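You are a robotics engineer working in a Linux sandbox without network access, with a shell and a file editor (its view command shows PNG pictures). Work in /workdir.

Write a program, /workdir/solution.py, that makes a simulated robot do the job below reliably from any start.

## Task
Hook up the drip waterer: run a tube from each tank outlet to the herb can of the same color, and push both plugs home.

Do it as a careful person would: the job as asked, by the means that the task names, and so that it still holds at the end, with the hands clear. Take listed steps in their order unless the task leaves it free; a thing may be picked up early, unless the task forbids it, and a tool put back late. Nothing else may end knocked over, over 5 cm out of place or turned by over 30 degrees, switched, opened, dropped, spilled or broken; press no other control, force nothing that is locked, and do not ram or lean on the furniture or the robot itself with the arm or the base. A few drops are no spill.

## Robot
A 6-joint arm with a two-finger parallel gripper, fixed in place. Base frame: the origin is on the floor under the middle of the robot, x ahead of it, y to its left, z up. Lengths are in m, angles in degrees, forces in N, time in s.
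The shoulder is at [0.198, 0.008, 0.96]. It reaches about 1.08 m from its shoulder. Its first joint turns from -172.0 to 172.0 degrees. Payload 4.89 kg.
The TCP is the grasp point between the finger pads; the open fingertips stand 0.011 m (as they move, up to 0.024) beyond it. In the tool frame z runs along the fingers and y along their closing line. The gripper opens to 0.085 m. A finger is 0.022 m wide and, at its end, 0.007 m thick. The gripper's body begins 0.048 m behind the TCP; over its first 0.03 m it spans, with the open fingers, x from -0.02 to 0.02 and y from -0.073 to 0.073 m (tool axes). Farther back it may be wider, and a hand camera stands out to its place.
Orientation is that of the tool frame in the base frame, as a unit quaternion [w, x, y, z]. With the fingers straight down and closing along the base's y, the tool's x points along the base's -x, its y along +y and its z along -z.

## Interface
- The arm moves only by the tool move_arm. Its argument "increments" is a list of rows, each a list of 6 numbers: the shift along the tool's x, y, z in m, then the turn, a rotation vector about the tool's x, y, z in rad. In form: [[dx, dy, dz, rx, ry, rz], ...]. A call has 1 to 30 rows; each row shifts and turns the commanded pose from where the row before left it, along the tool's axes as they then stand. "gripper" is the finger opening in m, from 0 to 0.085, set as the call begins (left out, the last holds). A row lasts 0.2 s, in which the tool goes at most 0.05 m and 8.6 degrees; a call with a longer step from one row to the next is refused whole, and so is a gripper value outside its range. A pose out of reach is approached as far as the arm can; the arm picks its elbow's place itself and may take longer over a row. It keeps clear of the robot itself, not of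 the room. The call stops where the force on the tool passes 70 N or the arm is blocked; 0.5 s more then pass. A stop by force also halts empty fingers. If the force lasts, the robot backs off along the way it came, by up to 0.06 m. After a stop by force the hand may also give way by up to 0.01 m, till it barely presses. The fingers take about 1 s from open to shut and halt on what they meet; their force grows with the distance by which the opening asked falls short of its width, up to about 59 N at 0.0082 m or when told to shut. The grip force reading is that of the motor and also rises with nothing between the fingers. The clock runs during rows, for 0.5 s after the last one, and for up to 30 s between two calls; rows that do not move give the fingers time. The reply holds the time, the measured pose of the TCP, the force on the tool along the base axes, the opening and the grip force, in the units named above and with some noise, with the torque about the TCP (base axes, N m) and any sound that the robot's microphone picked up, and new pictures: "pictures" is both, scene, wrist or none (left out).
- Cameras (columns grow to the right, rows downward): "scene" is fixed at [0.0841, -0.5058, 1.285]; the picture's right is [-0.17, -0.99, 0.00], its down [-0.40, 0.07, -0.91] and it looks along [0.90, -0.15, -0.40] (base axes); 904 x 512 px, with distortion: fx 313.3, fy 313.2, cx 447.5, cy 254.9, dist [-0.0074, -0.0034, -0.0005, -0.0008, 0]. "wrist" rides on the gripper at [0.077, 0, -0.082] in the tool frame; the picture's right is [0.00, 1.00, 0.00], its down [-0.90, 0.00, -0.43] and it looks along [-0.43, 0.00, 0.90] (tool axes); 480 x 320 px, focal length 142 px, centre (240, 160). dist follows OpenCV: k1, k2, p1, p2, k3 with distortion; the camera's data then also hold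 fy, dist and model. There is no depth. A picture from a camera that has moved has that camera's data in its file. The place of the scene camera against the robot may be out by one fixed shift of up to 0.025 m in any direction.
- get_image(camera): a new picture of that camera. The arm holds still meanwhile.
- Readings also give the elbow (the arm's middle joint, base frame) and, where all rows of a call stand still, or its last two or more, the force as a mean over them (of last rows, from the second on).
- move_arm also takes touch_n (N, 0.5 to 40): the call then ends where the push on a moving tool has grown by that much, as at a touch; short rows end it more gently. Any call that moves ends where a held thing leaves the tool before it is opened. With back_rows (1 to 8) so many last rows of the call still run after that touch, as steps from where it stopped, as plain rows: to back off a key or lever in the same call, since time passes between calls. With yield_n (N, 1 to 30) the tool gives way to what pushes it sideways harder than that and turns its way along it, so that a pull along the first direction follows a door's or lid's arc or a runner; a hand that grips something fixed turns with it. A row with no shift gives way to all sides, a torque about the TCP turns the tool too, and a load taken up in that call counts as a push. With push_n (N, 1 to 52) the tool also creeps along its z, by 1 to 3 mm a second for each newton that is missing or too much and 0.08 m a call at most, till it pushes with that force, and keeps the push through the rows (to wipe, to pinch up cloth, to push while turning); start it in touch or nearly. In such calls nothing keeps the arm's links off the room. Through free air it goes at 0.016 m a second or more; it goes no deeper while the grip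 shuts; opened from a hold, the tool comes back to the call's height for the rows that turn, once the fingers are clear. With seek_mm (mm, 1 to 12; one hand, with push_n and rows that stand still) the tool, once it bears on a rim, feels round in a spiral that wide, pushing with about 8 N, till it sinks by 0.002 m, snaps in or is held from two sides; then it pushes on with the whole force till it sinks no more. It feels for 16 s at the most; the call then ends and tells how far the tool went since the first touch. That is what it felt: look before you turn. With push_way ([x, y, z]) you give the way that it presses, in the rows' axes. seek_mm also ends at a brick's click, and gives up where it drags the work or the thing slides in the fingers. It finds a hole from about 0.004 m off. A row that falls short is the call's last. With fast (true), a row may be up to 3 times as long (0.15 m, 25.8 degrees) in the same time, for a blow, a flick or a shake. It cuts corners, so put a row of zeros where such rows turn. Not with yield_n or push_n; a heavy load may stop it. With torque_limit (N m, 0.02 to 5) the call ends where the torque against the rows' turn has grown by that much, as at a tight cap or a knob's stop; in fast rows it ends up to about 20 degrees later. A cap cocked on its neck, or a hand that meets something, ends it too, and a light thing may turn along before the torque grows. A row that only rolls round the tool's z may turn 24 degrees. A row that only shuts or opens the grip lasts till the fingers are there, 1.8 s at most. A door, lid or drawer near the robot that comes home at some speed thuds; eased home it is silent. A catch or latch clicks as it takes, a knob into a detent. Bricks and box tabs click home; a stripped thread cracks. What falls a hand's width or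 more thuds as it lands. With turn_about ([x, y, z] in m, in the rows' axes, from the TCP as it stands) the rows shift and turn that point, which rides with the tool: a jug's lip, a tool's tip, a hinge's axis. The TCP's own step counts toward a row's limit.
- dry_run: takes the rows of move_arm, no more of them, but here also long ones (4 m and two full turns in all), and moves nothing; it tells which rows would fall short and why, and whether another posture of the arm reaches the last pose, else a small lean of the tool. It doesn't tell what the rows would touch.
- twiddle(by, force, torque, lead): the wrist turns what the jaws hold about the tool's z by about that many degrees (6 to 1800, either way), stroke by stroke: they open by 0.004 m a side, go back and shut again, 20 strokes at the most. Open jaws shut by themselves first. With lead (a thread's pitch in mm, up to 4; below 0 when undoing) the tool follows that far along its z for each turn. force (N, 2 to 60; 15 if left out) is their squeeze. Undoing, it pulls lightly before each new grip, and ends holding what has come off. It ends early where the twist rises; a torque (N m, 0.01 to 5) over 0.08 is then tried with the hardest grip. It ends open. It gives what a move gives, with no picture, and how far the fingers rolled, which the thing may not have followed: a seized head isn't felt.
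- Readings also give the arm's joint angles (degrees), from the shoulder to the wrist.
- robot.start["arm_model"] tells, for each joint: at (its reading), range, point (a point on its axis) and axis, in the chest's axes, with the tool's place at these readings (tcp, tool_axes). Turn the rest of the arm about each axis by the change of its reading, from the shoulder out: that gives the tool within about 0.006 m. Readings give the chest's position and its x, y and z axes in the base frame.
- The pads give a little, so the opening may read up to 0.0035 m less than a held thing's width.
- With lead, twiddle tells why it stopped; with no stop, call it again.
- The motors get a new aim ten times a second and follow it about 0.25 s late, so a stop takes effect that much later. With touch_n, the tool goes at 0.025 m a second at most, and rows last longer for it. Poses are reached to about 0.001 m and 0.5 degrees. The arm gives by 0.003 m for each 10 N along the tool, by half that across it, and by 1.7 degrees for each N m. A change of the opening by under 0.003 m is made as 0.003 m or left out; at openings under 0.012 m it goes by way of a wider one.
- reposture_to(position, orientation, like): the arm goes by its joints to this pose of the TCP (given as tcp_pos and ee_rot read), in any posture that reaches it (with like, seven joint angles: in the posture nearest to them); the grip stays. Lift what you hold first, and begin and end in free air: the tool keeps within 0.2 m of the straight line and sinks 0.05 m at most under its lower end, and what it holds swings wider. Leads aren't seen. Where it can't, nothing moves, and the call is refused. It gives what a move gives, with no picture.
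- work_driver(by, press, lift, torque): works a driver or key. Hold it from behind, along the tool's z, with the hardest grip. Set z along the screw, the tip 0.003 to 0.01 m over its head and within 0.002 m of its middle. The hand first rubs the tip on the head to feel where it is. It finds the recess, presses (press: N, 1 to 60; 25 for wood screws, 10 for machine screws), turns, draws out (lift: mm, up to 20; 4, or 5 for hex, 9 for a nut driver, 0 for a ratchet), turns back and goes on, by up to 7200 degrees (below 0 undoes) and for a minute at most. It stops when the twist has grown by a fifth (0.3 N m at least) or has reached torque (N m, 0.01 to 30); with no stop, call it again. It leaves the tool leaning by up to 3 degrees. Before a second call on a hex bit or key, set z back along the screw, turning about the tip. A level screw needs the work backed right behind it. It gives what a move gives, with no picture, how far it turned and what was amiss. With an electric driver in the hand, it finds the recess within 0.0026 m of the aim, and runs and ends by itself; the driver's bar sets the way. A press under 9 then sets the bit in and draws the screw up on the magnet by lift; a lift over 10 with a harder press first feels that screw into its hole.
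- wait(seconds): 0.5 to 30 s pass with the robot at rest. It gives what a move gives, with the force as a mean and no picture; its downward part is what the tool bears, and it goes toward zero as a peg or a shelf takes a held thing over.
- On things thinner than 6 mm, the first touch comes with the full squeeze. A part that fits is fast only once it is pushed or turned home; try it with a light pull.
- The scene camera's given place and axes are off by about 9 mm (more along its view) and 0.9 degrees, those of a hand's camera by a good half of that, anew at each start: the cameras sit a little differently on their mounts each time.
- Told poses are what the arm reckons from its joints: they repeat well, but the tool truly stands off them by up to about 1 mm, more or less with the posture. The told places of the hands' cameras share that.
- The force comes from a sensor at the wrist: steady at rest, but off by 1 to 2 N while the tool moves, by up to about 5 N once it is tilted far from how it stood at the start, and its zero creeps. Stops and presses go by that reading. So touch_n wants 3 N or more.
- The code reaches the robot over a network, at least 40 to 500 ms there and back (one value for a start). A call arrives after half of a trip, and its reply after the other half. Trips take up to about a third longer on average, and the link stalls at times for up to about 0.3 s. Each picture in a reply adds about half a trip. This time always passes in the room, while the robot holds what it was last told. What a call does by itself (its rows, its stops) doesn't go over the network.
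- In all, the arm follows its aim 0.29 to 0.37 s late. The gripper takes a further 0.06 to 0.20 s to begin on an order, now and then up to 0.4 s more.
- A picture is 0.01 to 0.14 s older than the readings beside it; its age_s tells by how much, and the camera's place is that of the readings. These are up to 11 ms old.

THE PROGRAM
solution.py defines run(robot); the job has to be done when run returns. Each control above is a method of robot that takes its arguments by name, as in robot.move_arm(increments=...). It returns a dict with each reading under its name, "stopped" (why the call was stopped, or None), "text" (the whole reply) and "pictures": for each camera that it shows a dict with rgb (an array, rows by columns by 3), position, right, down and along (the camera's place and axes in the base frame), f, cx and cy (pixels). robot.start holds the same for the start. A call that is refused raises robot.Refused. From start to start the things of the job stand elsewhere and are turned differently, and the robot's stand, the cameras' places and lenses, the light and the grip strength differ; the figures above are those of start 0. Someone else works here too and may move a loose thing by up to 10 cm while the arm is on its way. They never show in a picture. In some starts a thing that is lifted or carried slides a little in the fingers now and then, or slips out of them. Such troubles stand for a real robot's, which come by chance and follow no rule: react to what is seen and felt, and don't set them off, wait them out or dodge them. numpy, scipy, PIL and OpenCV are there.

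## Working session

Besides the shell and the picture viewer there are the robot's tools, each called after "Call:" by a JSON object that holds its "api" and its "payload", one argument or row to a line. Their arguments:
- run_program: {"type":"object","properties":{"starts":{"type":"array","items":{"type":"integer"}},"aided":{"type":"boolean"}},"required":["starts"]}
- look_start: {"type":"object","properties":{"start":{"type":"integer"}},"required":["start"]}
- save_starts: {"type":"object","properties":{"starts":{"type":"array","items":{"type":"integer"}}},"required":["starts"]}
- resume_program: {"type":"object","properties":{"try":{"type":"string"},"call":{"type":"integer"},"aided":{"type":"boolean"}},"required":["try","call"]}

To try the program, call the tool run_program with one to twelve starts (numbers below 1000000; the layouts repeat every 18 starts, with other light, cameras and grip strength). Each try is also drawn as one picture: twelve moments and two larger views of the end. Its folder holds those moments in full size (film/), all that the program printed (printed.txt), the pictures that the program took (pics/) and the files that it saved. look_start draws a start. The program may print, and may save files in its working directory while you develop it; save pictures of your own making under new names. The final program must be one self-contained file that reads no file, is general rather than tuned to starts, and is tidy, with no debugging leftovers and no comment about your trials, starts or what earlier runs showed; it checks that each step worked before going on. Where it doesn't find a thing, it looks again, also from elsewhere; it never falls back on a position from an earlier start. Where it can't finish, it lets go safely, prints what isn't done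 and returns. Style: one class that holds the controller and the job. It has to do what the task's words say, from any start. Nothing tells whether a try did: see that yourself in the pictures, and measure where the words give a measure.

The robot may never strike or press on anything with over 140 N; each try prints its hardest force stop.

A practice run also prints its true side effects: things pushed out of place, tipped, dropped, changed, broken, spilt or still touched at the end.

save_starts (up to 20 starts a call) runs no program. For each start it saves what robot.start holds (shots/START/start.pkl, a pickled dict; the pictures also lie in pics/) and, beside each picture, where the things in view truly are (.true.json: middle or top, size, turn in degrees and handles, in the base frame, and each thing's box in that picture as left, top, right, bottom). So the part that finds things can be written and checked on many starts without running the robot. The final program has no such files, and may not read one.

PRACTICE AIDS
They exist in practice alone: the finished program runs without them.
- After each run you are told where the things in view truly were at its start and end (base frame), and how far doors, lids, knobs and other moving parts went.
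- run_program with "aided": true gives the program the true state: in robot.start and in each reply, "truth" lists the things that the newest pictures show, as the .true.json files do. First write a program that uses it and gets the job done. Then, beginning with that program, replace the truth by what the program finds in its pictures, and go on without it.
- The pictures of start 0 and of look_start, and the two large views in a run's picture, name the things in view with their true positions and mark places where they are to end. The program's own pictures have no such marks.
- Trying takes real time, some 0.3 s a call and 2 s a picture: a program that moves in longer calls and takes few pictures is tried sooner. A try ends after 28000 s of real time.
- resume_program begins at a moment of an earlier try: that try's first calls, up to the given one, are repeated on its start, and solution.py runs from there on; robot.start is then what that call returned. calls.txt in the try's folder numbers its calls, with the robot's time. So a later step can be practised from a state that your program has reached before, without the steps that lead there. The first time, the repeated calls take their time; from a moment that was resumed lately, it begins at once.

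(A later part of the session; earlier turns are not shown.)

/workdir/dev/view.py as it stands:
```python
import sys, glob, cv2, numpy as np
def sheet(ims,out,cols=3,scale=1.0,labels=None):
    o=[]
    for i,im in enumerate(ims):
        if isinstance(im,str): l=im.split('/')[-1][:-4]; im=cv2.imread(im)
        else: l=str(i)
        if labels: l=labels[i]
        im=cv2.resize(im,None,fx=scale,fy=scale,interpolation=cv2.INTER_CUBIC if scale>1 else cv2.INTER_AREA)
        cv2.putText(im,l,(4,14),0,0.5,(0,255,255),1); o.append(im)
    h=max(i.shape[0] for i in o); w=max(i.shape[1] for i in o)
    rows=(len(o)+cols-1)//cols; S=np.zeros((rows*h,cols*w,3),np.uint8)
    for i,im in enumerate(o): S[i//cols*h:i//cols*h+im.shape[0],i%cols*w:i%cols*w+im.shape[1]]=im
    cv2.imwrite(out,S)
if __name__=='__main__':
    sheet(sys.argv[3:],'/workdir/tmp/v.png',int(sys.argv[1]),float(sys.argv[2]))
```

```bash
cd /workdir && cat dev/parts/40_table.py
```

```text
    # Reading the table top

    def develop(self, view):
        """Adds to a view how teal each pixel is, how much it looks like a thin dark line, and where that can be told."""
        ahead, right = np.meshgrid(np.arange(-0.26, -0.02, 0.01), np.arange(-0.36, 0.37, 0.01))
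        seen = self.sample(view, self.spot(ahead, right, 0)).reshape(-1, 3)
        seen = seen[seen.min(1) > max(0.6 * np.percentile(seen.min(1), 98), 20)]
        white = np.median(seen, 0) if len(seen) > 20 else np.percentile(view.rgb, 85, axis=(0, 1))
        rgb = view.rgb / np.float32(white)
        red, green, blue = np.moveaxis(cv2.GaussianBlur(rgb, (0, 0), 0.5), -1, 0)
        chroma = np.minimum(green, blue) - red - 1.2 * np.abs(green - blue)
        view.teal = np.float32(np.clip(chroma / (0.26 * np.maximum(green, 0.55)) - 0.15, 0, 1))
        shade = rgb.max(-1)
        hand = np.uint8(shade < 0.42)
        hand[:len(hand) // 2 + 10] = 0
        _, labels = cv2.connectedComponents(cv2.morphologyEx(hand, cv2.MORPH_OPEN, np.ones((7, 7), np.uint8)))
        hidden = np.isin(labels, labels[-1][labels[-1] > 0])
        view.open = cv2.erode(np.float32(~hidden), np.ones((5, 5), np.uint8))
        flat = cv2.GaussianBlur(self.lay_flat(view, shade, 0.0), (0, 0), 1.0)
        flat = cv2.morphologyEx(flat, cv2.MORPH_CLOSE, np.ones((13, 13), np.uint8))
        ground = cv2.warpPerspective(flat, self.map_to_picture(view, 0.0), shade.shape[::-1])
        view.lit = view.open * np.float32(ground > 0.42)
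        view.dark = np.float32(np.clip((ground - shade) / np.maximum(0.75 * ground - 0.15, 0.25), 0, 1)) * view.lit
        return view

    @staticmethod
    def map_grid():
        return np.meshgrid(*(np.arange(low, high, CELL) for low, high in zip(MAP_FROM, MAP_TO)), indexing="ij")

    @staticmethod
    def read(layer, places):
        """A map's values at places (ahead, right), or those of a stack of maps at (ahead, right, up)."""
        places = np.asarray(places)
        index = (places.reshape(-1, layer.ndim) - np.r_[MAP_FROM, LEVELS[0]][:layer.ndim]) / [CELL, CELL, LEVEL_STEP][:layer.ndim]
        return ndimage.map_coordinates(layer, index.T, order=1, mode="nearest").reshape(places.shape[:-1])

    def map_to_picture(self, view, up):
        pos, axes = self.camera(view)
        lens = np.array([[view.f, 0, view.centre[0]], [0, view.f, view.centre[1]], [0, 0, 1]])
        return lens @ axes.T @ np.column_stack([*(CELL * self.waterer_axes().T[1::-1]), self.spot(*MAP_FROM, up) - pos])

    def lay_flat(self, view, image, up):
        """A view's image as a map of the level that lies this far over the table."""
        size = tuple(np.int32(np.ceil((MAP_TO - MAP_FROM) / CELL))[::-1])
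        return cv2.warpPerspective(image, self.map_to_picture(view, up), size, flags=cv2.INTER_LINEAR | cv2.WARP_INVERSE_MAP)

    def weigh(self, views):
        """Adds to each view how sharply it shows each cell of the map."""
        grid = self.spot(*self.map_grid(), 0.0)
        for view in views:
            pos, _ = self.camera(view)
            view.sharp = np.float32((0.25 * (pos[2] - self.table) / np.sum((grid - pos) ** 2, -1)) ** 3)

    def blend(self, views, image, mask, up, unseen=0.0):
        """What the views agree on for one level: their images laid flat, each counting as much as it is sharp."""
        total, weight = 1e-4 * unseen, 1e-4
        for view in views:
            share = view.sharp * (self.lay_flat(view, mask(view), up) > 0.99)
            total, weight = total + share * self.lay_flat(view, image(view), up), weight + share
        return total / weight

    def find_plugs(self, views):
        """The plugs that lie about: a teal body with a dark tip before it and a black tube behind it."""
        ahead, right = self.map_grid()
        on_table = ((ahead < -0.006) | (np.abs(right) > RAIL_HALF + 0.005)) & (np.abs(right) < 0.46)
        turns = rad(np.arange(0, 360, 6))
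        along, across = self.unit(turns), self.unit(turns + np.pi / 2)
        centres, fits = [], []
        for up in PLUG_RADIUS + np.array([0, 0.005, 0.011, 0.018])[:1 if len(views) == 1 else 4]:
            teal = self.blend(views, lambda view: view.teal, lambda view: view.open, up)
            dark = self.blend(views, lambda view: view.dark, lambda view: view.open, up)
            core = (cv2.blur(teal, (5, 5)) > 0.6) & on_table
            places = np.stack([ahead[core], right[core]], -1)

            def mean(layer, lengthwise, sideways):
                return np.mean([self.read(layer, places[:, None] + u * along + v * across)
                                for u in lengthwise for v in sideways], 0)

            centres.append(np.c_[places, np.full(len(places), up)])
            fits.append(mean(teal, (-0.009, -0.003, 0.003, 0.009), (-0.005, 0, 0.005))
                        + 0.35 * mean(dark, (-0.016, -0.019), (-0.002, 0.002)) + 0.3 * mean(dark, (-0.024, -0.029, -0.034, -0.039), (0,))
                        + 0.15 * mean(dark, (0.018,), (0,)) - 0.1 * mean(dark, (0.028, 0.033), (0,))
                        - 0.15 * mean(teal, (-0.006, 0.006), (-0.012, 0.012)) - 0.3 * mean(teal, (-0.017, 0.019), (-0.004, 0.004))
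                        - 10 * (up - PLUG_RADIUS))
        centres, fit = np.concatenate(centres), np.concatenate(fits)
        centres, ups = centres[:, :2], centres[:, 2]
        plugs = []
        while fit.size and fit.max() > 0.85 and len(plugs) < 2 * SOCKETS - len(self.filled):
            i, k = np.unravel_index(np.argmax(fit), fit.shape)
            near = (np.linalg.norm(centres - centres[i], axis=1) < 0.006) & (ups == ups[i])
            share = np.where(near[:, None] & (along @ along[k] > 0.95), np.maximum(fit - fit[i, k] + 0.08, 0), 0)
            way = share.sum(0) @ along
            plugs.append(Rec(at=share.sum(1) @ centres / share.sum(), turn=np.arctan2(way[1], way[0]), up=ups[i], fit=fit[i, k]))
            eye = np.average([self.local(self.camera(view)[0]) for view in views], 0,
                             [self.read(view.sharp, centres[i]) for view in views])
            slant = (ups - ups[i])[:, None] * (centres[i] - eye[:2]) / eye[2]
            for reach in (-0.005, 0, 0.005):
                offset = (centres + slant)[:, None] + reach * along - centres[i]
                fit[np.hypot(np.maximum(np.abs(offset @ along[k]) - 0.006, 0), offset @ across[k]) < 0.0115] = 0
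        return plugs

    def follow(self, chart, plug):
        """Follows the tube from a plug to a little past its middle, in all likely ways at once.

        Gives, for each step, the states (ahead, right, up, heading, length, cost) and the state before each.
        """
        bends, climbs = (x.ravel() for x in np.meshgrid(rad(np.array([0, -5, 5, -11, 11, -18, 18, -27, 27])), [0, -0.002, 0.002]))
        tail = plug.at - PLUG_HALF * self.unit(plug.turn)
        state = np.array([[*(tail + side * self.unit(plug.turn + np.pi / 2)), plug.up + lift, plug.turn + np.pi, 0,
                           (side / 0.003) ** 2 + (lift / 0.005) ** 2]
                          for side in (-0.002, 0, 0.002) for lift in (-0.004, -0.002, 0, 0.002, 0.004, 0.008)])
        history = [(state, np.zeros(len(state), int))]
        for n in range(1, int((TUBE_LENGTH / 2 + 0.04) / STRIDE)):
            parent = np.repeat(np.arange(len(state)), len(bends))
            bend, climb = np.tile(bends, len(state)), np.tile(climbs, len(state))
            state = state[parent]
            state[:, 3] += bend
            state[:, :2] += STRIDE * self.unit(state[:, 3])
            state[:, 2] += climb
            state[:, 4] += np.hypot(STRIDE, climb)
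            supple = rad(14 + 16 * np.exp(-((state[:, 4] - TUBE_LENGTH / 2) / 0.035) ** 2))
            state[:, 5] += (self.read(chart, state[:, :3]) * min(n / 4, 1) + (bend / supple) ** 2 + 100 * np.abs(climb)
                            + 10 * (state[:, 2] < 0.001))
            order = np.argsort(state[:, 5])[:6000]
            cells = np.round(state[order, :3] / [CELL, CELL, 0.004]) @ [1e9, 1e6, 1e3] + np.round(state[order, 3] / rad(8)) % 360
            keep = order[np.sort(np.unique(cells, return_index=True)[1])[:700]]
            state = state[keep]
            history.append((state, parent[keep]))
        return history

    def trace_tubes(self, chart, plugs):
        """For any two plugs that may share a tube, how unlikely that is and its course; for each plug, its tube's start."""
        histories = [self.follow(chart, plug) for plug in plugs]
        half = round(TUBE_LENGTH / 2 / STRIDE)

        def meeting_point(state, side):
            return np.c_[state[:, :3] / 0.004, side * self.unit(state[:, 3]) / rad(25),
                         side * (state[:, 4] - TUBE_LENGTH / 2) / 0.012, np.sqrt(state[:, 5]) * (side > 0)]

        def course(history, n, i):
            places = []
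            for state, parents in history[n::-1]:
                places.append(state[i, :3])
                i = parents[i]
            return np.array(places)

        routes = {}
        for i, history in enumerate(histories):
            names = [(n, k) for n in range(half - 10, len(history)) for k in range(len(history[n][0]))]
            tree = cKDTree(meeting_point(np.concatenate([state for state, _ in history[half - 10:]]), 1))
            for j, other in enumerate(histories):
                state = other[half - 1][0]
                apart, found = tree.query(meeting_point(state, -1), distance_upper_bound=np.sqrt(2 * ALONE))
                k = np.argmin(apart ** 2 + state[:, 5])
                cost = apart[k] ** 2 + state[k, 5]
                if i != j and cost < routes.get((i, j), (2 * ALONE,))[0]:
                    way = np.concatenate([course(history, *names[found[k]])[::-1], course(other, half - 1, k)[1:]])
                    routes[i, j], routes[j, i] = (cost, way), (cost, way[::-1])
        stubs = [course(history, half - 10, 0)[::-1] for history in histories]
        return {pair: route for pair, route in routes.items() if pair[0] < pair[1]}, stubs

    @staticmethod
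    def pair_up(count, routes):
        """The likely ways to pair the plugs, best first, as (cost, pairs). No two tubes can share a stretch."""
        def shared(one, other):
            return max(np.sum(cdist(one * [1, 1, 0.6], other * [1, 1, 0.6]).min(1) < 0.0025) - 4, 0) * 0.8

        clash = {(p, q): shared(routes[p][1], routes[q][1]) for p in routes for q in routes if p[0] < q[0]}
        ways = [(0.0, [], tuple(range(count)))]
        least = [min([ALONE] + [cost / 2 for pair, (cost, _) in routes.items() if i in pair]) for i in range(count)]
        for first in range(count):
            grown = [way for way in ways if first not in way[2]]
            for cost, pairs, left in ways:
                if first in left:
                    grown.append((cost + ALONE, pairs, left[1:]))
                    grown += [(cost + routes[first, other][0] + sum(clash[pair, (first, other)] for pair in pairs),
                               pairs + [(first, other)], tuple(k for k in left[1:] if k != other))
                              for other in left if (first, other) in routes]
            ways = sorted(grown, key=lambda way: way[0] + sum(least[k] for k in way[2]))[:400]
        return [way[:2] for way in ways]

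    def measure_heights(self, views, course):
        """Sets a course's heights to those at which the views agree best on the dark line."""
        way = np.gradient(ndimage.gaussian_filter1d(course[:, :2], 1.5, axis=0, mode="nearest"), axis=0)
        normal = np.c_[self.unit(np.arctan2(way[:, 1], way[:, 0]) + np.pi / 2), np.zeros(len(way))]
        lifts, sides = np.arange(-0.006, 0.0061, 0.0005), np.arange(-0.007, 0.0071, 0.001)
        sight = course - self.local(np.mean([self.camera(view)[0] for view in views], 0))
        sight[:, 1] = 0
        points = (course[:, None, None] + lifts[:, None, None] * (sight / sight[:, 2:])[:, None, None]
                  + sides[:, None] * normal[:, None, None])
        world = self.spot(*np.moveaxis(points.reshape(len(course), -1, 3), -1, 0))
        darks = np.array([self.sample(view, world, view.dark) for view in views])
        weights = np.array([self.read(view.sharp, course[:, :2])[:, None] * self.sample(view, world, view.lit).min(1)[:, None]
                            for view in views]) + 1e-9
        mean = (weights * darks).sum(0) / weights.sum(0)
        misfit = (weights * (darks - mean) ** 2).sum(0).reshape(points.shape[:-1]).sum(-1)
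        misfit = ndimage.gaussian_filter1d(misfit, 2.0, axis=0, mode="nearest") + 2e-3 * (lifts / 0.003) ** 2
        return course + lifts[np.argmin(misfit, 1)][:, None] * sight / sight[:, 2:]

    @staticmethod
    def crossings(one, other):
        """By how much one tube lies higher than the other, at each place where they cross."""
        apart = cdist(one.line[:, :2], other.line[:, :2])
        zones, count = ndimage.label(apart < 0.006)

        def height(tube, middle, gaps):
            near = slice(max(middle - 9, 0), middle + 10)
            return np.average(tube.line[near, 2], weights=(gaps[near] > 0.006) + 0.05)

        rises = []
        for zone in range(1, count + 1):
            i, j = np.int32(ndimage.center_of_mass(zones == zone))
            heights = height(one, i, apart.min(1)), height(other, j, apart.min(0))
            if apart[zones == zone].min() < 0.003 and max(heights) > 0.004:
                rises.append(heights[0] - heights[1])
        return rises

    def same_place(self, plug, other):
        return np.linalg.norm(plug.at - other.at) < 0.005 and abs(self.wrap(plug.turn - other.turn)) < rad(10)

    def read_table(self, views, can):
        """The loose plugs and their tubes. The plug in the given can's socket, if any, takes part too."""
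        self.weigh(views)
        loose = self.find_plugs(views)
        seated = [] if can is None else [Rec(at=self.seat(can)[:2], turn=0.0, up=RAIL_HEIGHT)]
        plugs = seated + loose
        chart = np.stack([self.blend(views, lambda view: np.minimum(2.5 * (1 - view.dark) ** 2, 2.5 - 2 * view.teal),
                                     lambda view: view.lit, up, unseen=0.7) for up in LEVELS], -1)
        routes, stubs = self.trace_tubes(chart, plugs)
        for (i, j), (cost, course) in routes.items():
            if seated and i == 0:
                cost += sum(odds for other, odds in self.strangers if self.same_place(other, plugs[j]))
            else:
                cost += 25 * max(np.linalg.norm(plugs[i].at - plugs[j].at) - 0.05, 0)
            routes[i, j] = cost, course
        ways = self.pair_up(len(plugs), routes)
        total, pairs = ways[0]
        for i, plug in enumerate(plugs):
            plug.partner, plug.course, plug.doubt = None, stubs[i], 1.0
            plug.odds = [(other, min([cost - total for cost, way in ways if (min(i, j), max(i, j)) in way] + [25]))
                         for j, other in enumerate(plugs) if j != i]
        tubes = []
        for i, j in pairs:
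            doubt = max([np.exp((total - cost) / 6) for cost, way in ways if (i, j) not in way] + [0])
            course = self.measure_heights(views, routes[i, j][1])
            for one, other, way in ((i, j, course), (j, i, course[::-1])):
                plugs[one].partner, plugs[one].course, plugs[one].doubt = plugs[other], way, doubt
                plugs[one].cost = routes[i, j][0]
            tubes.append(Rec(ends=[plugs[i], plugs[j]]))
        tubes += [Rec(ends=[plug]) for plug in plugs if plug.partner is None]
        for tube in tubes:
            axes = [[[*(end.at + u * self.unit(end.turn)), end.up] for u in np.arange(0.02, -0.02, -STRIDE)] for end in tube.ends]
            tube.line = np.concatenate([axes[0], tube.ends[0].course] + [axis[::-1] for axis in axes[1:]])
            for end in tube.ends:
                end.tube = tube
        for tube in tubes:
            rises = [(other, rise) for other in tubes if other is not tube for rise in self.crossings(tube, other)]
            tube.lies_on = [other for other, rise in rises if rise > -0.0005]
            tube.lies_under = [other for other, rise in rises if rise < 0.0005]
        dark = self.blend(views, lambda view: view.dark, lambda view: view.lit, TUBE_RADIUS + 0.001)
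        scene = Rec(loose=loose, seated=(seated or [None])[0], tubes=tubes, dark=dark, views=views)
        self.show(scene)
        return scene

    def sweep(self, stops):
        """Pictures of the table from these stops (ahead, right, up, tilt), beginning on the hand's side."""
        self.to_aisle(0.15)
        views = []
        for ahead, right, up, tilt in stops[::1 if self.pose[RIGHT] < 0 else -1]:
            pose = self.within_reach(np.array([ahead, right, up, 0, rad(tilt), 0]))
            views.append(self.develop(self.view_after(self.travel(pose, step=0.04, rest=2, gripper=0.016, pictures="wrist"))))
        return views

    def look_over_table(self, can=None):
        """Reads the table top; where a plug or its partner is missing, it looks again from elsewhere."""
        views = self.sweep([(-0.14, -0.29, 0.15, 8), (-0.18, -0.145, 0.15, 2), (-0.14, 0, 0.15, 8), (-0.18, 0.145, 0.15, 2),
                            (-0.14, 0.29, 0.15, 8)])
        scene = self.read_table(views, can)
        if len(scene.loose) < 2 * SOCKETS - len(self.filled) or any(len(tube.ends) < 2 for tube in scene.tubes):
            views += self.sweep([(-0.20, -0.35, 0.13, 0), (-0.15, -0.21, 0.11, 14), (-0.15, -0.07, 0.11, 14),
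                                 (-0.15, 0.07, 0.11, 14), (-0.15, 0.21, 0.11, 14), (-0.20, 0.35, 0.13, 0)])
            scene = self.read_table(views, can)
        return scene

    def measure_plug(self, view, middle, pitches):
        """Fits the outline of a plug that points ahead and should be at this place.

        Gives how well it fits, its pitch, and how far it is off across the line of sight, with that direction.
        """
        ahead, side = self.waterer_axes().T[:2]
        centre = self.spot(*middle)
        eye, _ = self.camera(view)
        distance = np.linalg.norm(centre - eye)
        sight = (centre - eye) / distance
        across = np.cross(side, sight) / np.linalg.norm(np.cross(side, sight))
        side_on = np.cross(sight, across)
        cell = 0.0004
        patch = self.sample(view, centre + np.arange(-75, 76)[:, None, None] * cell * across
                            + np.arange(-45, 46)[None, :, None] * cell * side_on)
        grey = np.median((patch / np.maximum(patch.mean(-1, keepdims=True), 1))[:, np.r_[:20, -20:0]].reshape(-1, 3), 0)
        red, green, blue = np.moveaxis(patch[:, 22:-22] / np.float32(np.clip(grey, 0.85, 1.15)), -1, 0)
        chroma = np.minimum(green, blue) - red - 0.7 * np.abs(green - blue)
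        teal = np.clip(chroma / max(np.percentile(chroma[:, 12:-12], 80), 10), 0, 1)
        rim = self.unit(np.arange(16) * np.pi / 8)
        fits = []
        for pitch in pitches:
            axis = ahead * np.cos(pitch) + UP * np.sin(pitch)
            outline = np.zeros((101, 39), np.float32)
            for ends, radius, paint in ((PLUG_BODY, PLUG_RADIUS + 0.0002, 1), ((-0.024, PLUG_BODY[0]), 0.004, 0)):
                points = (np.array(ends)[:, None, None] * axis + radius * rim @ [side, np.cross(axis, side)]).reshape(-1, 3)
                flat = np.c_[points @ side_on, points @ across] * (distance / (distance + points @ sight))[:, None]
                cv2.fillConvexPoly(outline, cv2.convexHull(np.int32(np.round((flat / cell + [19, 50]) * 16))), paint, shift=4)
            match = cv2.matchTemplate(teal, cv2.GaussianBlur(outline, (0, 0), 1.8), cv2.TM_CCOEFF_NORMED).max(1)
            fits.append((match.max(), pitch, (np.argmax(match) - 25) * cell))
        score, pitch, offset = max(fits)
        return Rec(score=score, pitch=pitch, offset=offset, way=across @ self.waterer_axes())
```

```bash
cd /workdir && for s in 14 12; do echo == $s; cut -c1-170 runs/015_start$s/out.txt | grep -v "  push" | head -70; ls runs/015_start$s | tr '\n' ' '; done
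```

```text
== 14
[3] row 7.0 [ 0.441 -0.587  0.765] 268.9844 7
[11] adjust [11, 9, 5, 3, 10, 10, 2, 4, 5] 0.1682 [ 2.948  5.418 -7.591  2.099  8.004 -5.246] [ 0.446 -0.58   0.774  4.71   0.064  0.1    0.124]
[11] colours {0: 9, 1: 7, 2: 11, 3: 8, 4: 13, 5: 10, 6: 12} [[0.16  0.221 0.01  0.298 0.12  0.069 0.161] [2.391 1.768 1.054 0.686 6.073 1.696 0.956]]
[18] look 14 costs [12. 12. 10. 11. 15. 15.] doubt [0.2 0.2 0.  0.  0.  0. ] on [((-0.05), (-0.09)), ((-0.05), (-0.09)), ((-0.09), (-0.05)), ((-0.09), (-0.05)), ((-0.22),
[25] look 14 costs [12. 13. 10. 10. 13. 16.] doubt [0.3 0.3 0.  0.  0.  0. ] on [((-0.05), (-0.09)), ((-0.09), (-0.05)), ((-0.09), (-0.05)), ((-0.09), (-0.05)), ((0.26), 
[25] move [-0.077  0.219] [-0.074  0.26 ] to namespace(tips=([-0.07,  0.18]), turn=(0.0), cost=(0.17742112358139164))
[25] hold [-0.255  0.258  0.007  1.356  0.     0.   ] 0.198 0.4185
[29]  gap 0.0036
[30]  carried 0.0036
[41] look 13 costs [13. 13. 13. 11. 13. 14.] doubt [0.3 0.  0.3 0.  0.  0. ] on [((-0.05), (-0.09)), ((-0.09), (-0.05)), ((-0.09), (-0.05)), ((-0.09), (-0.05))]
[48] look 13 costs [12. 14. 12. 10. 13. 15.] doubt [0.3 0.3 0.  0.  0.  0. ] on [((-0.05), (-0.09)), ((-0.09), (-0.05)), ((-0.09), (-0.05)), ((-0.09), (-0.05)), ((-0.22),
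[48] move [-0.031 -0.215] [-0.037 -0.237] to namespace(tips=([-0.04, -0.21]), turn=(-0.17453292519943295), cost=(0.4574376769384482))
[48] hold [-0.215 -0.224  0.007 -1.468  0.     0.   ] 0.198 0.5144
[52]  gap 0.0031
[53]  carried 0.0031
[64] look 14 costs [11. 13. 13. 13. 18. 10. 41.] doubt [0.  0.  0.5 0.5 0.2 0.  0. ] on [((-0.04), (-0.07)), ((-0.04), (-0.07)), ((-0.07), (-0.04)), ((-0.07), (-0.04)), (
[64] move [0.043 0.284] [0.019 0.262] to namespace(tips=([-0.07,  0.38]), turn=(0.0), cost=(0.20340893606666635))
[64] hold [-0.13   0.336  0.007  1.065  0.     0.   ] 0.19 0.4705
[68]  gap 0.0036
[70]  carried 0.0036
[81] look 14 costs [18. 14. 10. 12. 17. 22. 11.] doubt [0.5 0.5 0.5 0.5 0.2 0.  0. ] on [((-0.04), (-0.07)), ((-0.04), (-0.07)), ((-0.07), (-0.04)), ((-0.07), (-0.04)), (
[81] move [-0.126 -0.08 ] [-0.121 -0.301] to namespace(tips=([-0.07, -0.2 ]), turn=(0.0), cost=(0.10867630010312748))
[81] hold [-0.262 -0.193  0.015 -1.499  0.     0.   ] 0.198 0.6999
[85]  gap 0.0021
[86]  carried 0.0021
[97] look 14 costs [17. 13. 10. 20. 12. 13. 11.] doubt [0.5 0.5 0.5 0.  0.5 0.  0. ] on [((-0.04), (-0.07)), ((-0.07), (-0.04)), ((-0.07), (-0.04))]
[97] move [-0.113 -0.015] [-0.129  0.019] to namespace(tips=([-0.04, -0.19]), turn=(0.0), cost=(0.3910965687005853))
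[97] hold [-0.204 -0.015  0.007  0.393  0.     0.   ] 0.298 3.3269
[101]  gap 0.0031
[103]  carried 0.0029
[115] look 14 costs [12. 18. 12. 11. 48. 14. 12.] doubt [0.  0.5 0.  0.5 0.  0.  0. ] on [((-0.16), (-0.22)), ((-0.16), (-0.22))]
[115] move [-0.242 -0.205] [-0.273 -0.202] to namespace(tips=([-0.04, -0.19]), turn=(0.0), cost=(0.19933187555403703))
[115] hold [-0.336 -0.118  0.013 -0.393  0.     0.   ] 0.134 1.7186
[119]  gap 0.0
[121] FAILED to take the tube
[127] look 14 costs [12. 18. 13. 11. 49. 14. 11.] doubt [0.  0.6 0.  0.6 0.  0.  0. ] on [((-0.17), (-0.22)), ((-0.17), (-0.22))]
[127] no move 2.0048
[127] START 5 1.6465
[127] pick [-0.107  0.144] 0.0075 [ 6. 18.  0.] 0.03 0.0
[131]  gap 0.0148 [-1.09  0.22 -1.59]
[134]  before 5 0.0148 0.9067 -2.0 1.6
[147] look 13 costs [18. 13. 13. 11. 47. 14. 12.] doubt [0. 0. 0. 0. 0. 0. 0.] on [((-0.17), (-0.22)), ((-0.17), (-0.22))]
[147] FINISH 5 [-0.257  0.302] 0.0002
[147] pick [-0.257  0.302] 0.0075 [108.  18.   0.] 0.03 0.0
[151]  gap 0.0148 [-0.52 -0.01  0.08]
[155]  before 10 0.0148 0.8794 -4.0 2.8
[160]  before 10 0.0148 0.8707 -6.0 2.4
[167]  before 10 0.0148 0.8652 -6.0 2.0
[173] FAILED to plug in 10
[186] look 13 costs [20. 13. 13. 10. 50. 14. 11.] doubt [0. 0. 0. 0. 0. 0. 0.] on [((0.16), (0.08)), ((-0.17), (-0.22))]
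[186] FINISH 5 [-0.182  0.29 ] 0.0003
[186] pick [-0.182  0.29 ] 0.0075 [54. 18.  0.] 0.03 0.0
[190]  gap 0.0148 [-0.98  0.24 -0.73]
[193]  before 10 0.0148 0.9072 -6.0 2.4
[198]  before 10 0.0148 0.9071 -6.0 2.4
[204]  before 10 0.0148 0.9035 -8.0 2.4
[204]  corrected [-0.001 -0.    -0.004] 26.0
[218] look 12 costs [12. 13. 11. 46. 14. 11.] doubt [0. 0. 0. 0. 0. 0.] on [((-0.16), (-0.22)), ((-0.16), (-0.22))]
[218] move [-0.12  -0.269] [-0.222 -0.095] to namespace(tips=([-0.07, -0.13]), turn=(0.0), cost=(0.22654092040815077))
[218] hold [-0.302 -0.262  0.007 -1.103  0.     0.   ] 0.194 0.3607
[222]  gap 0.0021
[224]  carried 0.0021
[235] look 10 costs [11. 18. 21. 13. 12.] doubt [0.4 0.4 0.  0.  0. ] on [((0.02), (-0.13)), ((-0.13), (-0.31))]
[242] look 10 costs [10. 16. 23. 16. 13.] doubt [0.4 0.4 0.  0.  0. ] on [((0.02), (-0.13)), ((-0.13), (-0.31))]
[242] move [-0.137 -0.031] [-0.118 -0.001] to namespace(tips=([-0.07, -0.09]), turn=(0.0), cost=(0.2700746209560096))
[242] hold [-0.291  0.051  0.015  1.564  0.     0.   ] 0.198 0.7128
[246]  gap 0.0029
[248]  carried 0.0029
[259] look 8 costs [10. 15. 13. 11.] doubt [0. 0. 0. 0.] on []
[266] look 8 costs [ 9. 15. 14. 13.] doubt [0. 0. 0. 0.] on []
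cal.pkl calls.txt film film.png log.pkl map_018.png map_025.png map_041.png map_048.png map_064.png map_081.png map_097.png map_115.png map_127.png map_147.png map_186.png map_218.png map_235.png map_242.png map_259.png map_266.png map_278.png map_285.png map_312.png map_319.png map_341.png map_348.png map_370.png map_377.png map_397.png map_404.png map_417.png map_424.png map_436.png map_443.png map_455.png map_462.png map_469.png map_476.png map_488.png map_495.png map_507.png map_514.png map_527.png map_534.png map_546.png map_553.png map_565.png map_572.png out.txt pics printed.txt solution.py state_012.pkl state_035.pkl state_058.pkl state_075.pkl state_091.pkl state_109.pkl state_121.pkl state_141.pkl state_180.pkl state_212.pkl state_229.pkl state_253.pkl state_272.pkl state_306.pkl state_335.pkl state_364.pkl state_391.pkl state_411.pkl state_430.pkl state_449.pkl state_463.pkl state_482.pkl state_501.pkl state_520.pkl state_540.pkl state_559.pkl state_578.pkl == 12
[3] row 7.0 [0.644 0.364 0.787] 44.6399 7
[11] adjust [12, 10, 8, 6, 9, 11, 4, 8, 5] 0.1264 [-6.022 -1.303 14.146 -4.232  0.893 -3.393] [0.659 0.372 0.774 0.785 0.064 0.1   0.124]
[11] colours {0: 9, 1: 7, 2: 11, 3: 8, 4: 13, 5: 10, 6: 12} [[0.059 0.274 0.109 0.538 0.074 0.01  0.26 ] [1.746 1.669 1.56  0.617 5.736 2.075 1.167]]
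[18] look 14 costs [ 9. 11. 48. 11. 10. 16. 18.] doubt [0. 0. 0. 0. 0. 0. 0.] on [((-0.31), (-0.26)), ((0.14), (0.09)), ((0.14), (0.09)), ((-0.09), (-0.12)), ((-0.09), (-
[18] move [-0.14   0.195] [-0.132  0.179] to namespace(tips=([-0.07,  0.18]), turn=(0.0), cost=(0.14224958066851193))
[18] hold [-0.282  0.082  0.007 -0.761  0.     0.   ] 0.198 0.3784
[22]  gap 0.0032
[24]  carried 0.0032
[35] look 13 costs [ 9. 11. 10. 48. 17. 19.] doubt [0. 0. 0. 0. 0. 0.] on [((-0.31), (-0.26)), ((-0.09), (-0.12)), ((-0.09), (-0.12)), ((-0.09), (-0.12)), ((-0.12), (-0.0
[42] look 12 costs [ 9. 10. 17.  9. 17.] doubt [0. 0. 0. 0. 0.] on [((-0.31), (-0.26)), ((-0.09), (-0.12)), ((-0.09), (-0.12)), ((-0.09), (-0.12)), ((-0.12), (-0.09))]
[42] move [-0.134 -0.245] [-0.107 -0.305] to namespace(tips=([-0.07, -0.35]), turn=(0.0), cost=(0.5282254436459601))
[42] hold [-0.282 -0.354  0.007 -0.871  0.     0.   ] 0.198 0.4243
[46]  gap 0.0036
[48]  carried 0.0036
[59] look 12 costs [11. 47. 18. 11. 19.] doubt [0. 0. 0. 0. 0.] on [((-0.09), (-0.12)), ((-0.09), (-0.12)), ((-0.09), (-0.12)), ((-0.12), (-0.09))]
[66] look 11 costs [10. 18. 17. 11.] doubt [0. 0. 0. 0.] on [((-0.09), (-0.12)), ((-0.09), (-0.12)), ((-0.09), (-0.12)), ((-0.12), (-0.09))]
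[66] move [-0.039 -0.152] [-0.039 -0.125] to namespace(tips=([-0.07,  0.  ]), turn=(0.0), cost=(0.4634529184546494))
[66] hold [-0.207 -0.084  0.007  1.167  0.     0.   ] 0.194 0.3164
[70]  gap 0.0032
[72]  carried 0.0032
[83] look 12 costs [15. 46. 11. 11. 16.] doubt [0. 0. 0. 0. 0.] on []
[90] look 11 costs [15. 10. 10. 15.] doubt [0. 0. 0. 0.] on []
[90] START 1 2.5434
[90] pick [-0.033 -0.214] 0.0075 [12. 18.  0.] 0.03 0.0
[94]  gap 0.0148 [-0.5   0.74  0.45]
[97]  before 1 0.0148 0.8841 0.0 -0.4
[111] look 11 costs [26. 15. 11. 44. 16.] doubt [0. 0. 0. 0. 0.] on [((-0.17), (-0.03)), ((-0.17), (-0.09)), ((-0.17), (-0.09))]
[118] look 10 costs [24. 16. 10. 16.] doubt [0. 0. 0. 0.] on [((-0.17), (-0.03)), ((-0.17), (-0.09)), ((-0.17), (-0.09))]
[118] FINISH 1 [-0.047 -0.25 ] 0.0004
[118] pick [-0.047 -0.25 ] 0.0075 [-30.  18.   0.] 0.03 0.0
[122]  gap 0.0148 [0.3  0.8  0.65]
[125]  before 7 0.0148 0.8802 -2.0 0.0
[138] look 10 costs [15. 11. 48. 16.] doubt [0. 0. 0. 0.] on []
[145] look 10 costs [15. 11. 15.] doubt [0.  0.  0.9] on [((-0.09), (-0.07))]
[145] move [-0.034 -0.035] [-0.03  -0.052] to namespace(tips=([-0.07,  0.22]), turn=(0.0), cost=(0.54036762022652))
[145] hold [-0.151 -0.14   0.007  0.453  0.     0.   ] 0.162 1.215
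[149]  gap 0.0036
[151]  carried 0.0032
[162] look 9 costs [13. 10. 45.] doubt [0. 0. 0.] on []
[169] look 8 costs [21. 10.] doubt [0. 0.] on []
[169] START 2 1.2959
[169] pick [-0.063  0.061] 0.0075 [-6. 18.  0.] 0.03 0.1966
[173]  gap 0.0148 [-0.1   0.85  0.49]
[176]  before 2 0.0148 0.8731 2.0 -0.4
[190] look 8 costs [18. 12. 47.] doubt [0. 0. 0.] on [((-0.01), (0.01))]
[197] look 7 costs [19. 22.] doubt [0. 0.] on [((-0.01), (0.01))]
[197] FINISH 2 [-0.056  0.083] 0.0002
[197] pick [-0.056  0.083] 0.0075 [30.695 18.     0.   ] 0.03 0.0
[201]  gap 0.0148 [-0.71  0.5   0.36]
[204]  before 11 0.0148 0.8953 2.0 0.4
[217] look 7 costs [13. 47.] doubt [0. 0.] on []
[224] look 6 costs [23.] doubt [0.] on []
[224] START 0 1.4218
[224] pick [-0.139 -0.298] 0.0075 [24. 18.  0.] 0.03 0.0
[228]  gap 0.0148 [-0.87  0.75  0.94]
[231]  before 0 0.0148 0.8998 -2.0 1.6
[236]  before 0 0.0148 0.883 2.0 0.8
[243]  before 0 0.0148 0.8826 2.0 1.2
[248] FAILED to plug in 0
[261] look 7 costs [14. 47.] doubt [0. 0.] on []
[268] look 6 costs [22.] doubt [0.] on []
[268] START 0 1.4309
[268] pick [-0.136 -0.3  ] 0.0075 [-18.  18.   0.] 0.03 0.0
[272]  gap 0.0148 [-0.41  0.8   0.94]
[275]  before 0 0.0148 0.9045 0.0 -0.4
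[289] look 6 costs [13. 47.] doubt [0. 0.] on []
[296] look 5 costs [21.] doubt [0.] on []
[296] FINISH 0 None None
[296] unplug 0
[316] look 7 costs [13. 44.] doubt [0. 0.] on []
cal.pkl calls.txt film film.png log.pkl map_018.png map_035.png map_042.png map_059.png map_066.png map_083.png map_090.png map_111.png map_118.png map_138.png map_145.png map_162.png map_169.png map_190.png map_197.png map_217.png map_224.png map_261.png map_268.png map_289.png map_296.png map_316.png map_323.png map_344.png map_351.png map_371.png map_378.png map_399.png map_406.png map_426.png map_433.png map_455.png map_462.png map_482.png map_489.png map_510.png map_517.png map_537.png map_544.png out.txt pics printed.txt solution.py state_012.pkl state_029.pkl state_053.pkl state_077.pkl state_105.pkl state_132.pkl state_156.pkl state_184.pkl state_211.pkl state_255.pkl state_283.pkl state_310.pkl state_338.pkl state_365.pkl state_393.pkl state_420.pkl state_449.pkl state_476.pkl state_504.pkl state_531.pkl state_560.pkl 
```

```bash
cd /workdir && python3 dev/view.py 3 1.0 $(ls runs/015_start14/map_*.png | head -15)
```

```text
(no output)
```

View /workdir/tmp/v.png

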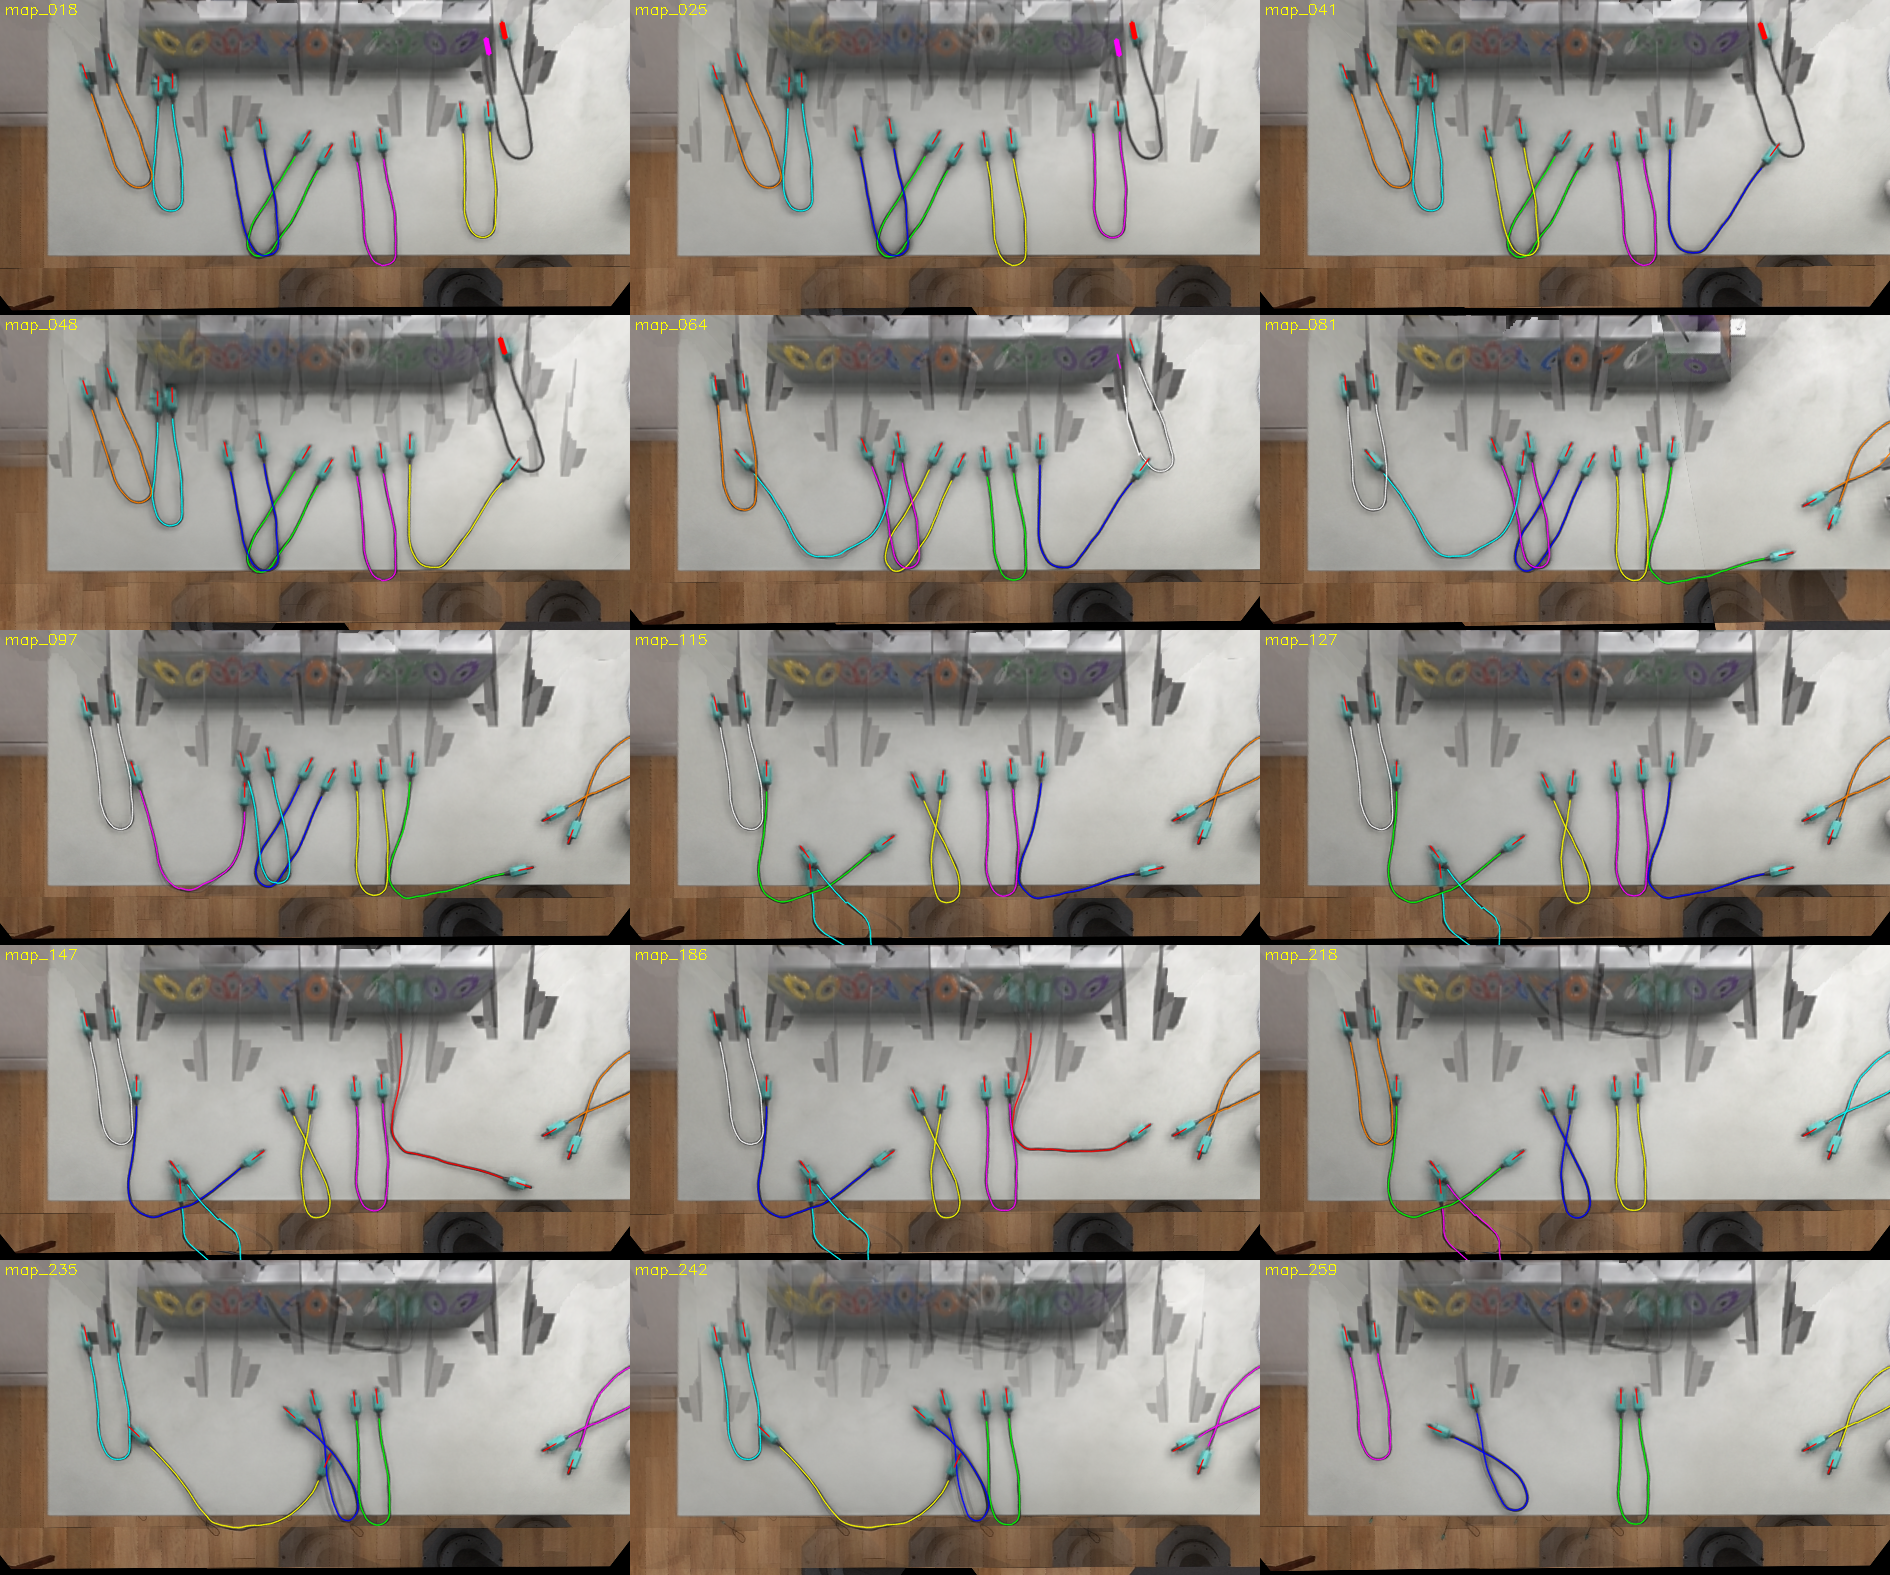

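```bash
cd /workdir && sed -n '/^\[155\]/,/^\[218\]/p' runs/015_start14/out.txt | cut -c1-200 | grep -v look; echo; sed -n '/^\[231\]/,/^\[289\]/p' runs/015_start12/out.txt | cut -c1-200 | grep -v look; python3 dev/view.py 3 1.0 $(ls runs/015_start12/map_*.png | sed -n '1p;2p;4p;6p;8p;10p;12p;14p;16p;18p;20p;22p')
```

```text
[155]  before 10 0.0148 0.8794 -4.0 2.8
[157]   push 17.037 -6.61 [-17.037   4.816   1.25 ] None 0.0148 False
[160]  before 10 0.0148 0.8707 -6.0 2.4
[162]   push 7.1983 -6.4108 [-7.198  0.64   1.69 ] None 0.0148 stopped in row 10: it sank and bears again, or is held from two sides; the commanded pose is now the measured one
[163]   push 11.4524 -6.2111 [-11.452   2.831   1.18 ] None 0.0148 None
[164]   push 22.0046 -5.5119 [-22.005   2.01    2.72 ] None 0.0148 None
[167]  before 10 0.0148 0.8652 -6.0 2.0
[169]   push 7.3096 -6.8094 [-7.31  0.17  1.4 ] None 0.0148 stopped in row 10: it sank and bears again, or is held from two sides; the commanded pose is now the measured one
[170]   push 11.0051 -6.6097 [-11.005   1.81    1.26 ] None 0.0148 None
[171]   push 20.9331 -5.4105 [-20.933   2.567   2.43 ] None 0.0148 None
[173] FAILED to plug in 10
[186] FINISH 5 [-0.182  0.29 ] 0.0003
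[186] pick [-0.182  0.29 ] 0.0075 [54. 18.  0.] 0.03 0.0
[190]  gap 0.0148 [-0.98  0.24 -0.73]
[193]  before 10 0.0148 0.9072 -6.0 2.4
[195]   push 18.3933 -5.7094 [-18.393   6.19    3.3  ] None 0.0148 False
[198]  before 10 0.0148 0.9071 -6.0 2.4
[200]   push 6.7914 -6.2081 [-6.791 -0.512  1.24 ] None 0.0148 stopped in row 10: it sank and bears again, or is held from two sides; the commanded pose is now the measured one
[201]   push 13.717 -6.0083 [-13.717   1.117   1.77 ] None 0.0148 None
[204]  before 10 0.0148 0.9035 -8.0 2.4
[204]  corrected [-0.001 -0.    -0.004] 26.0
[206]   push 7.4092 -4.5817 [-7.409  0.29  -0.29 ] None 0.0148 None
[207]   push 16.1917 -3.682 [-16.192   3.074   3.74 ] None 0.0148 None
[208]   push 20.0362 -0.5823 [-20.036   1.414   1.99 ] None 0.0148 None
[209]   push 25.9347 1.3183 [-25.935   1.99    0.04 ] snap 0.0148 None

[231]  before 0 0.0148 0.8998 -2.0 1.6
[233]   push 33.6512 -11.4782 [-33.651   0.798   4.65 ] None 0.0148 False
[236]  before 0 0.0148 0.883 2.0 0.8
[238]   push 7.0711 -7.5892 [-7.071 -0.     0.43 ] None 0.0148 stopped in row 10: it sank and bears again, or is held from two sides; the commanded pose is now the measured one
[239]   push 11.6037 -7.377 [-11.604   0.982   2.69 ] None 0.0148 None
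[240]   push 15.7402 -5.5386 [-15.74    0.919   2.64 ] None 0.0148 None
[243]  before 0 0.0148 0.8826 2.0 1.2
[245]   push 7.1347 -7.7306 [-7.135 -0.262  0.28 ] None 0.0148 stopped in row 10: it sank and bears again, or is held from two sides; the commanded pose is now the measured one
[246]   push 12.7067 -7.5184 [-12.707   0.516   2.3  ] None 0.0148 None
[248] FAILED to plug in 0
[268] START 0 1.4309
[268] pick [-0.136 -0.3  ] 0.0075 [-18.  18.   0.] 0.03 0.0
[272]  gap 0.0148 [-0.41  0.8   0.94]
[275]  before 0 0.0148 0.9045 0.0 -0.4
[277]   push 10.7482 -4.4072 [-10.748   4.497   1.55 ] None 0.0148 False
[278]   push 19.8769 -3.2758 [-19.877   3.287   3.47 ] None 0.0148 False
[279]   push 27.3015 -2.003 [-27.302   2.919   3.06 ] None 0.0148 False
[280]   push 27.9873 2.6639 [-27.987   0.31    1.9  ] snap 0.0148 False
```

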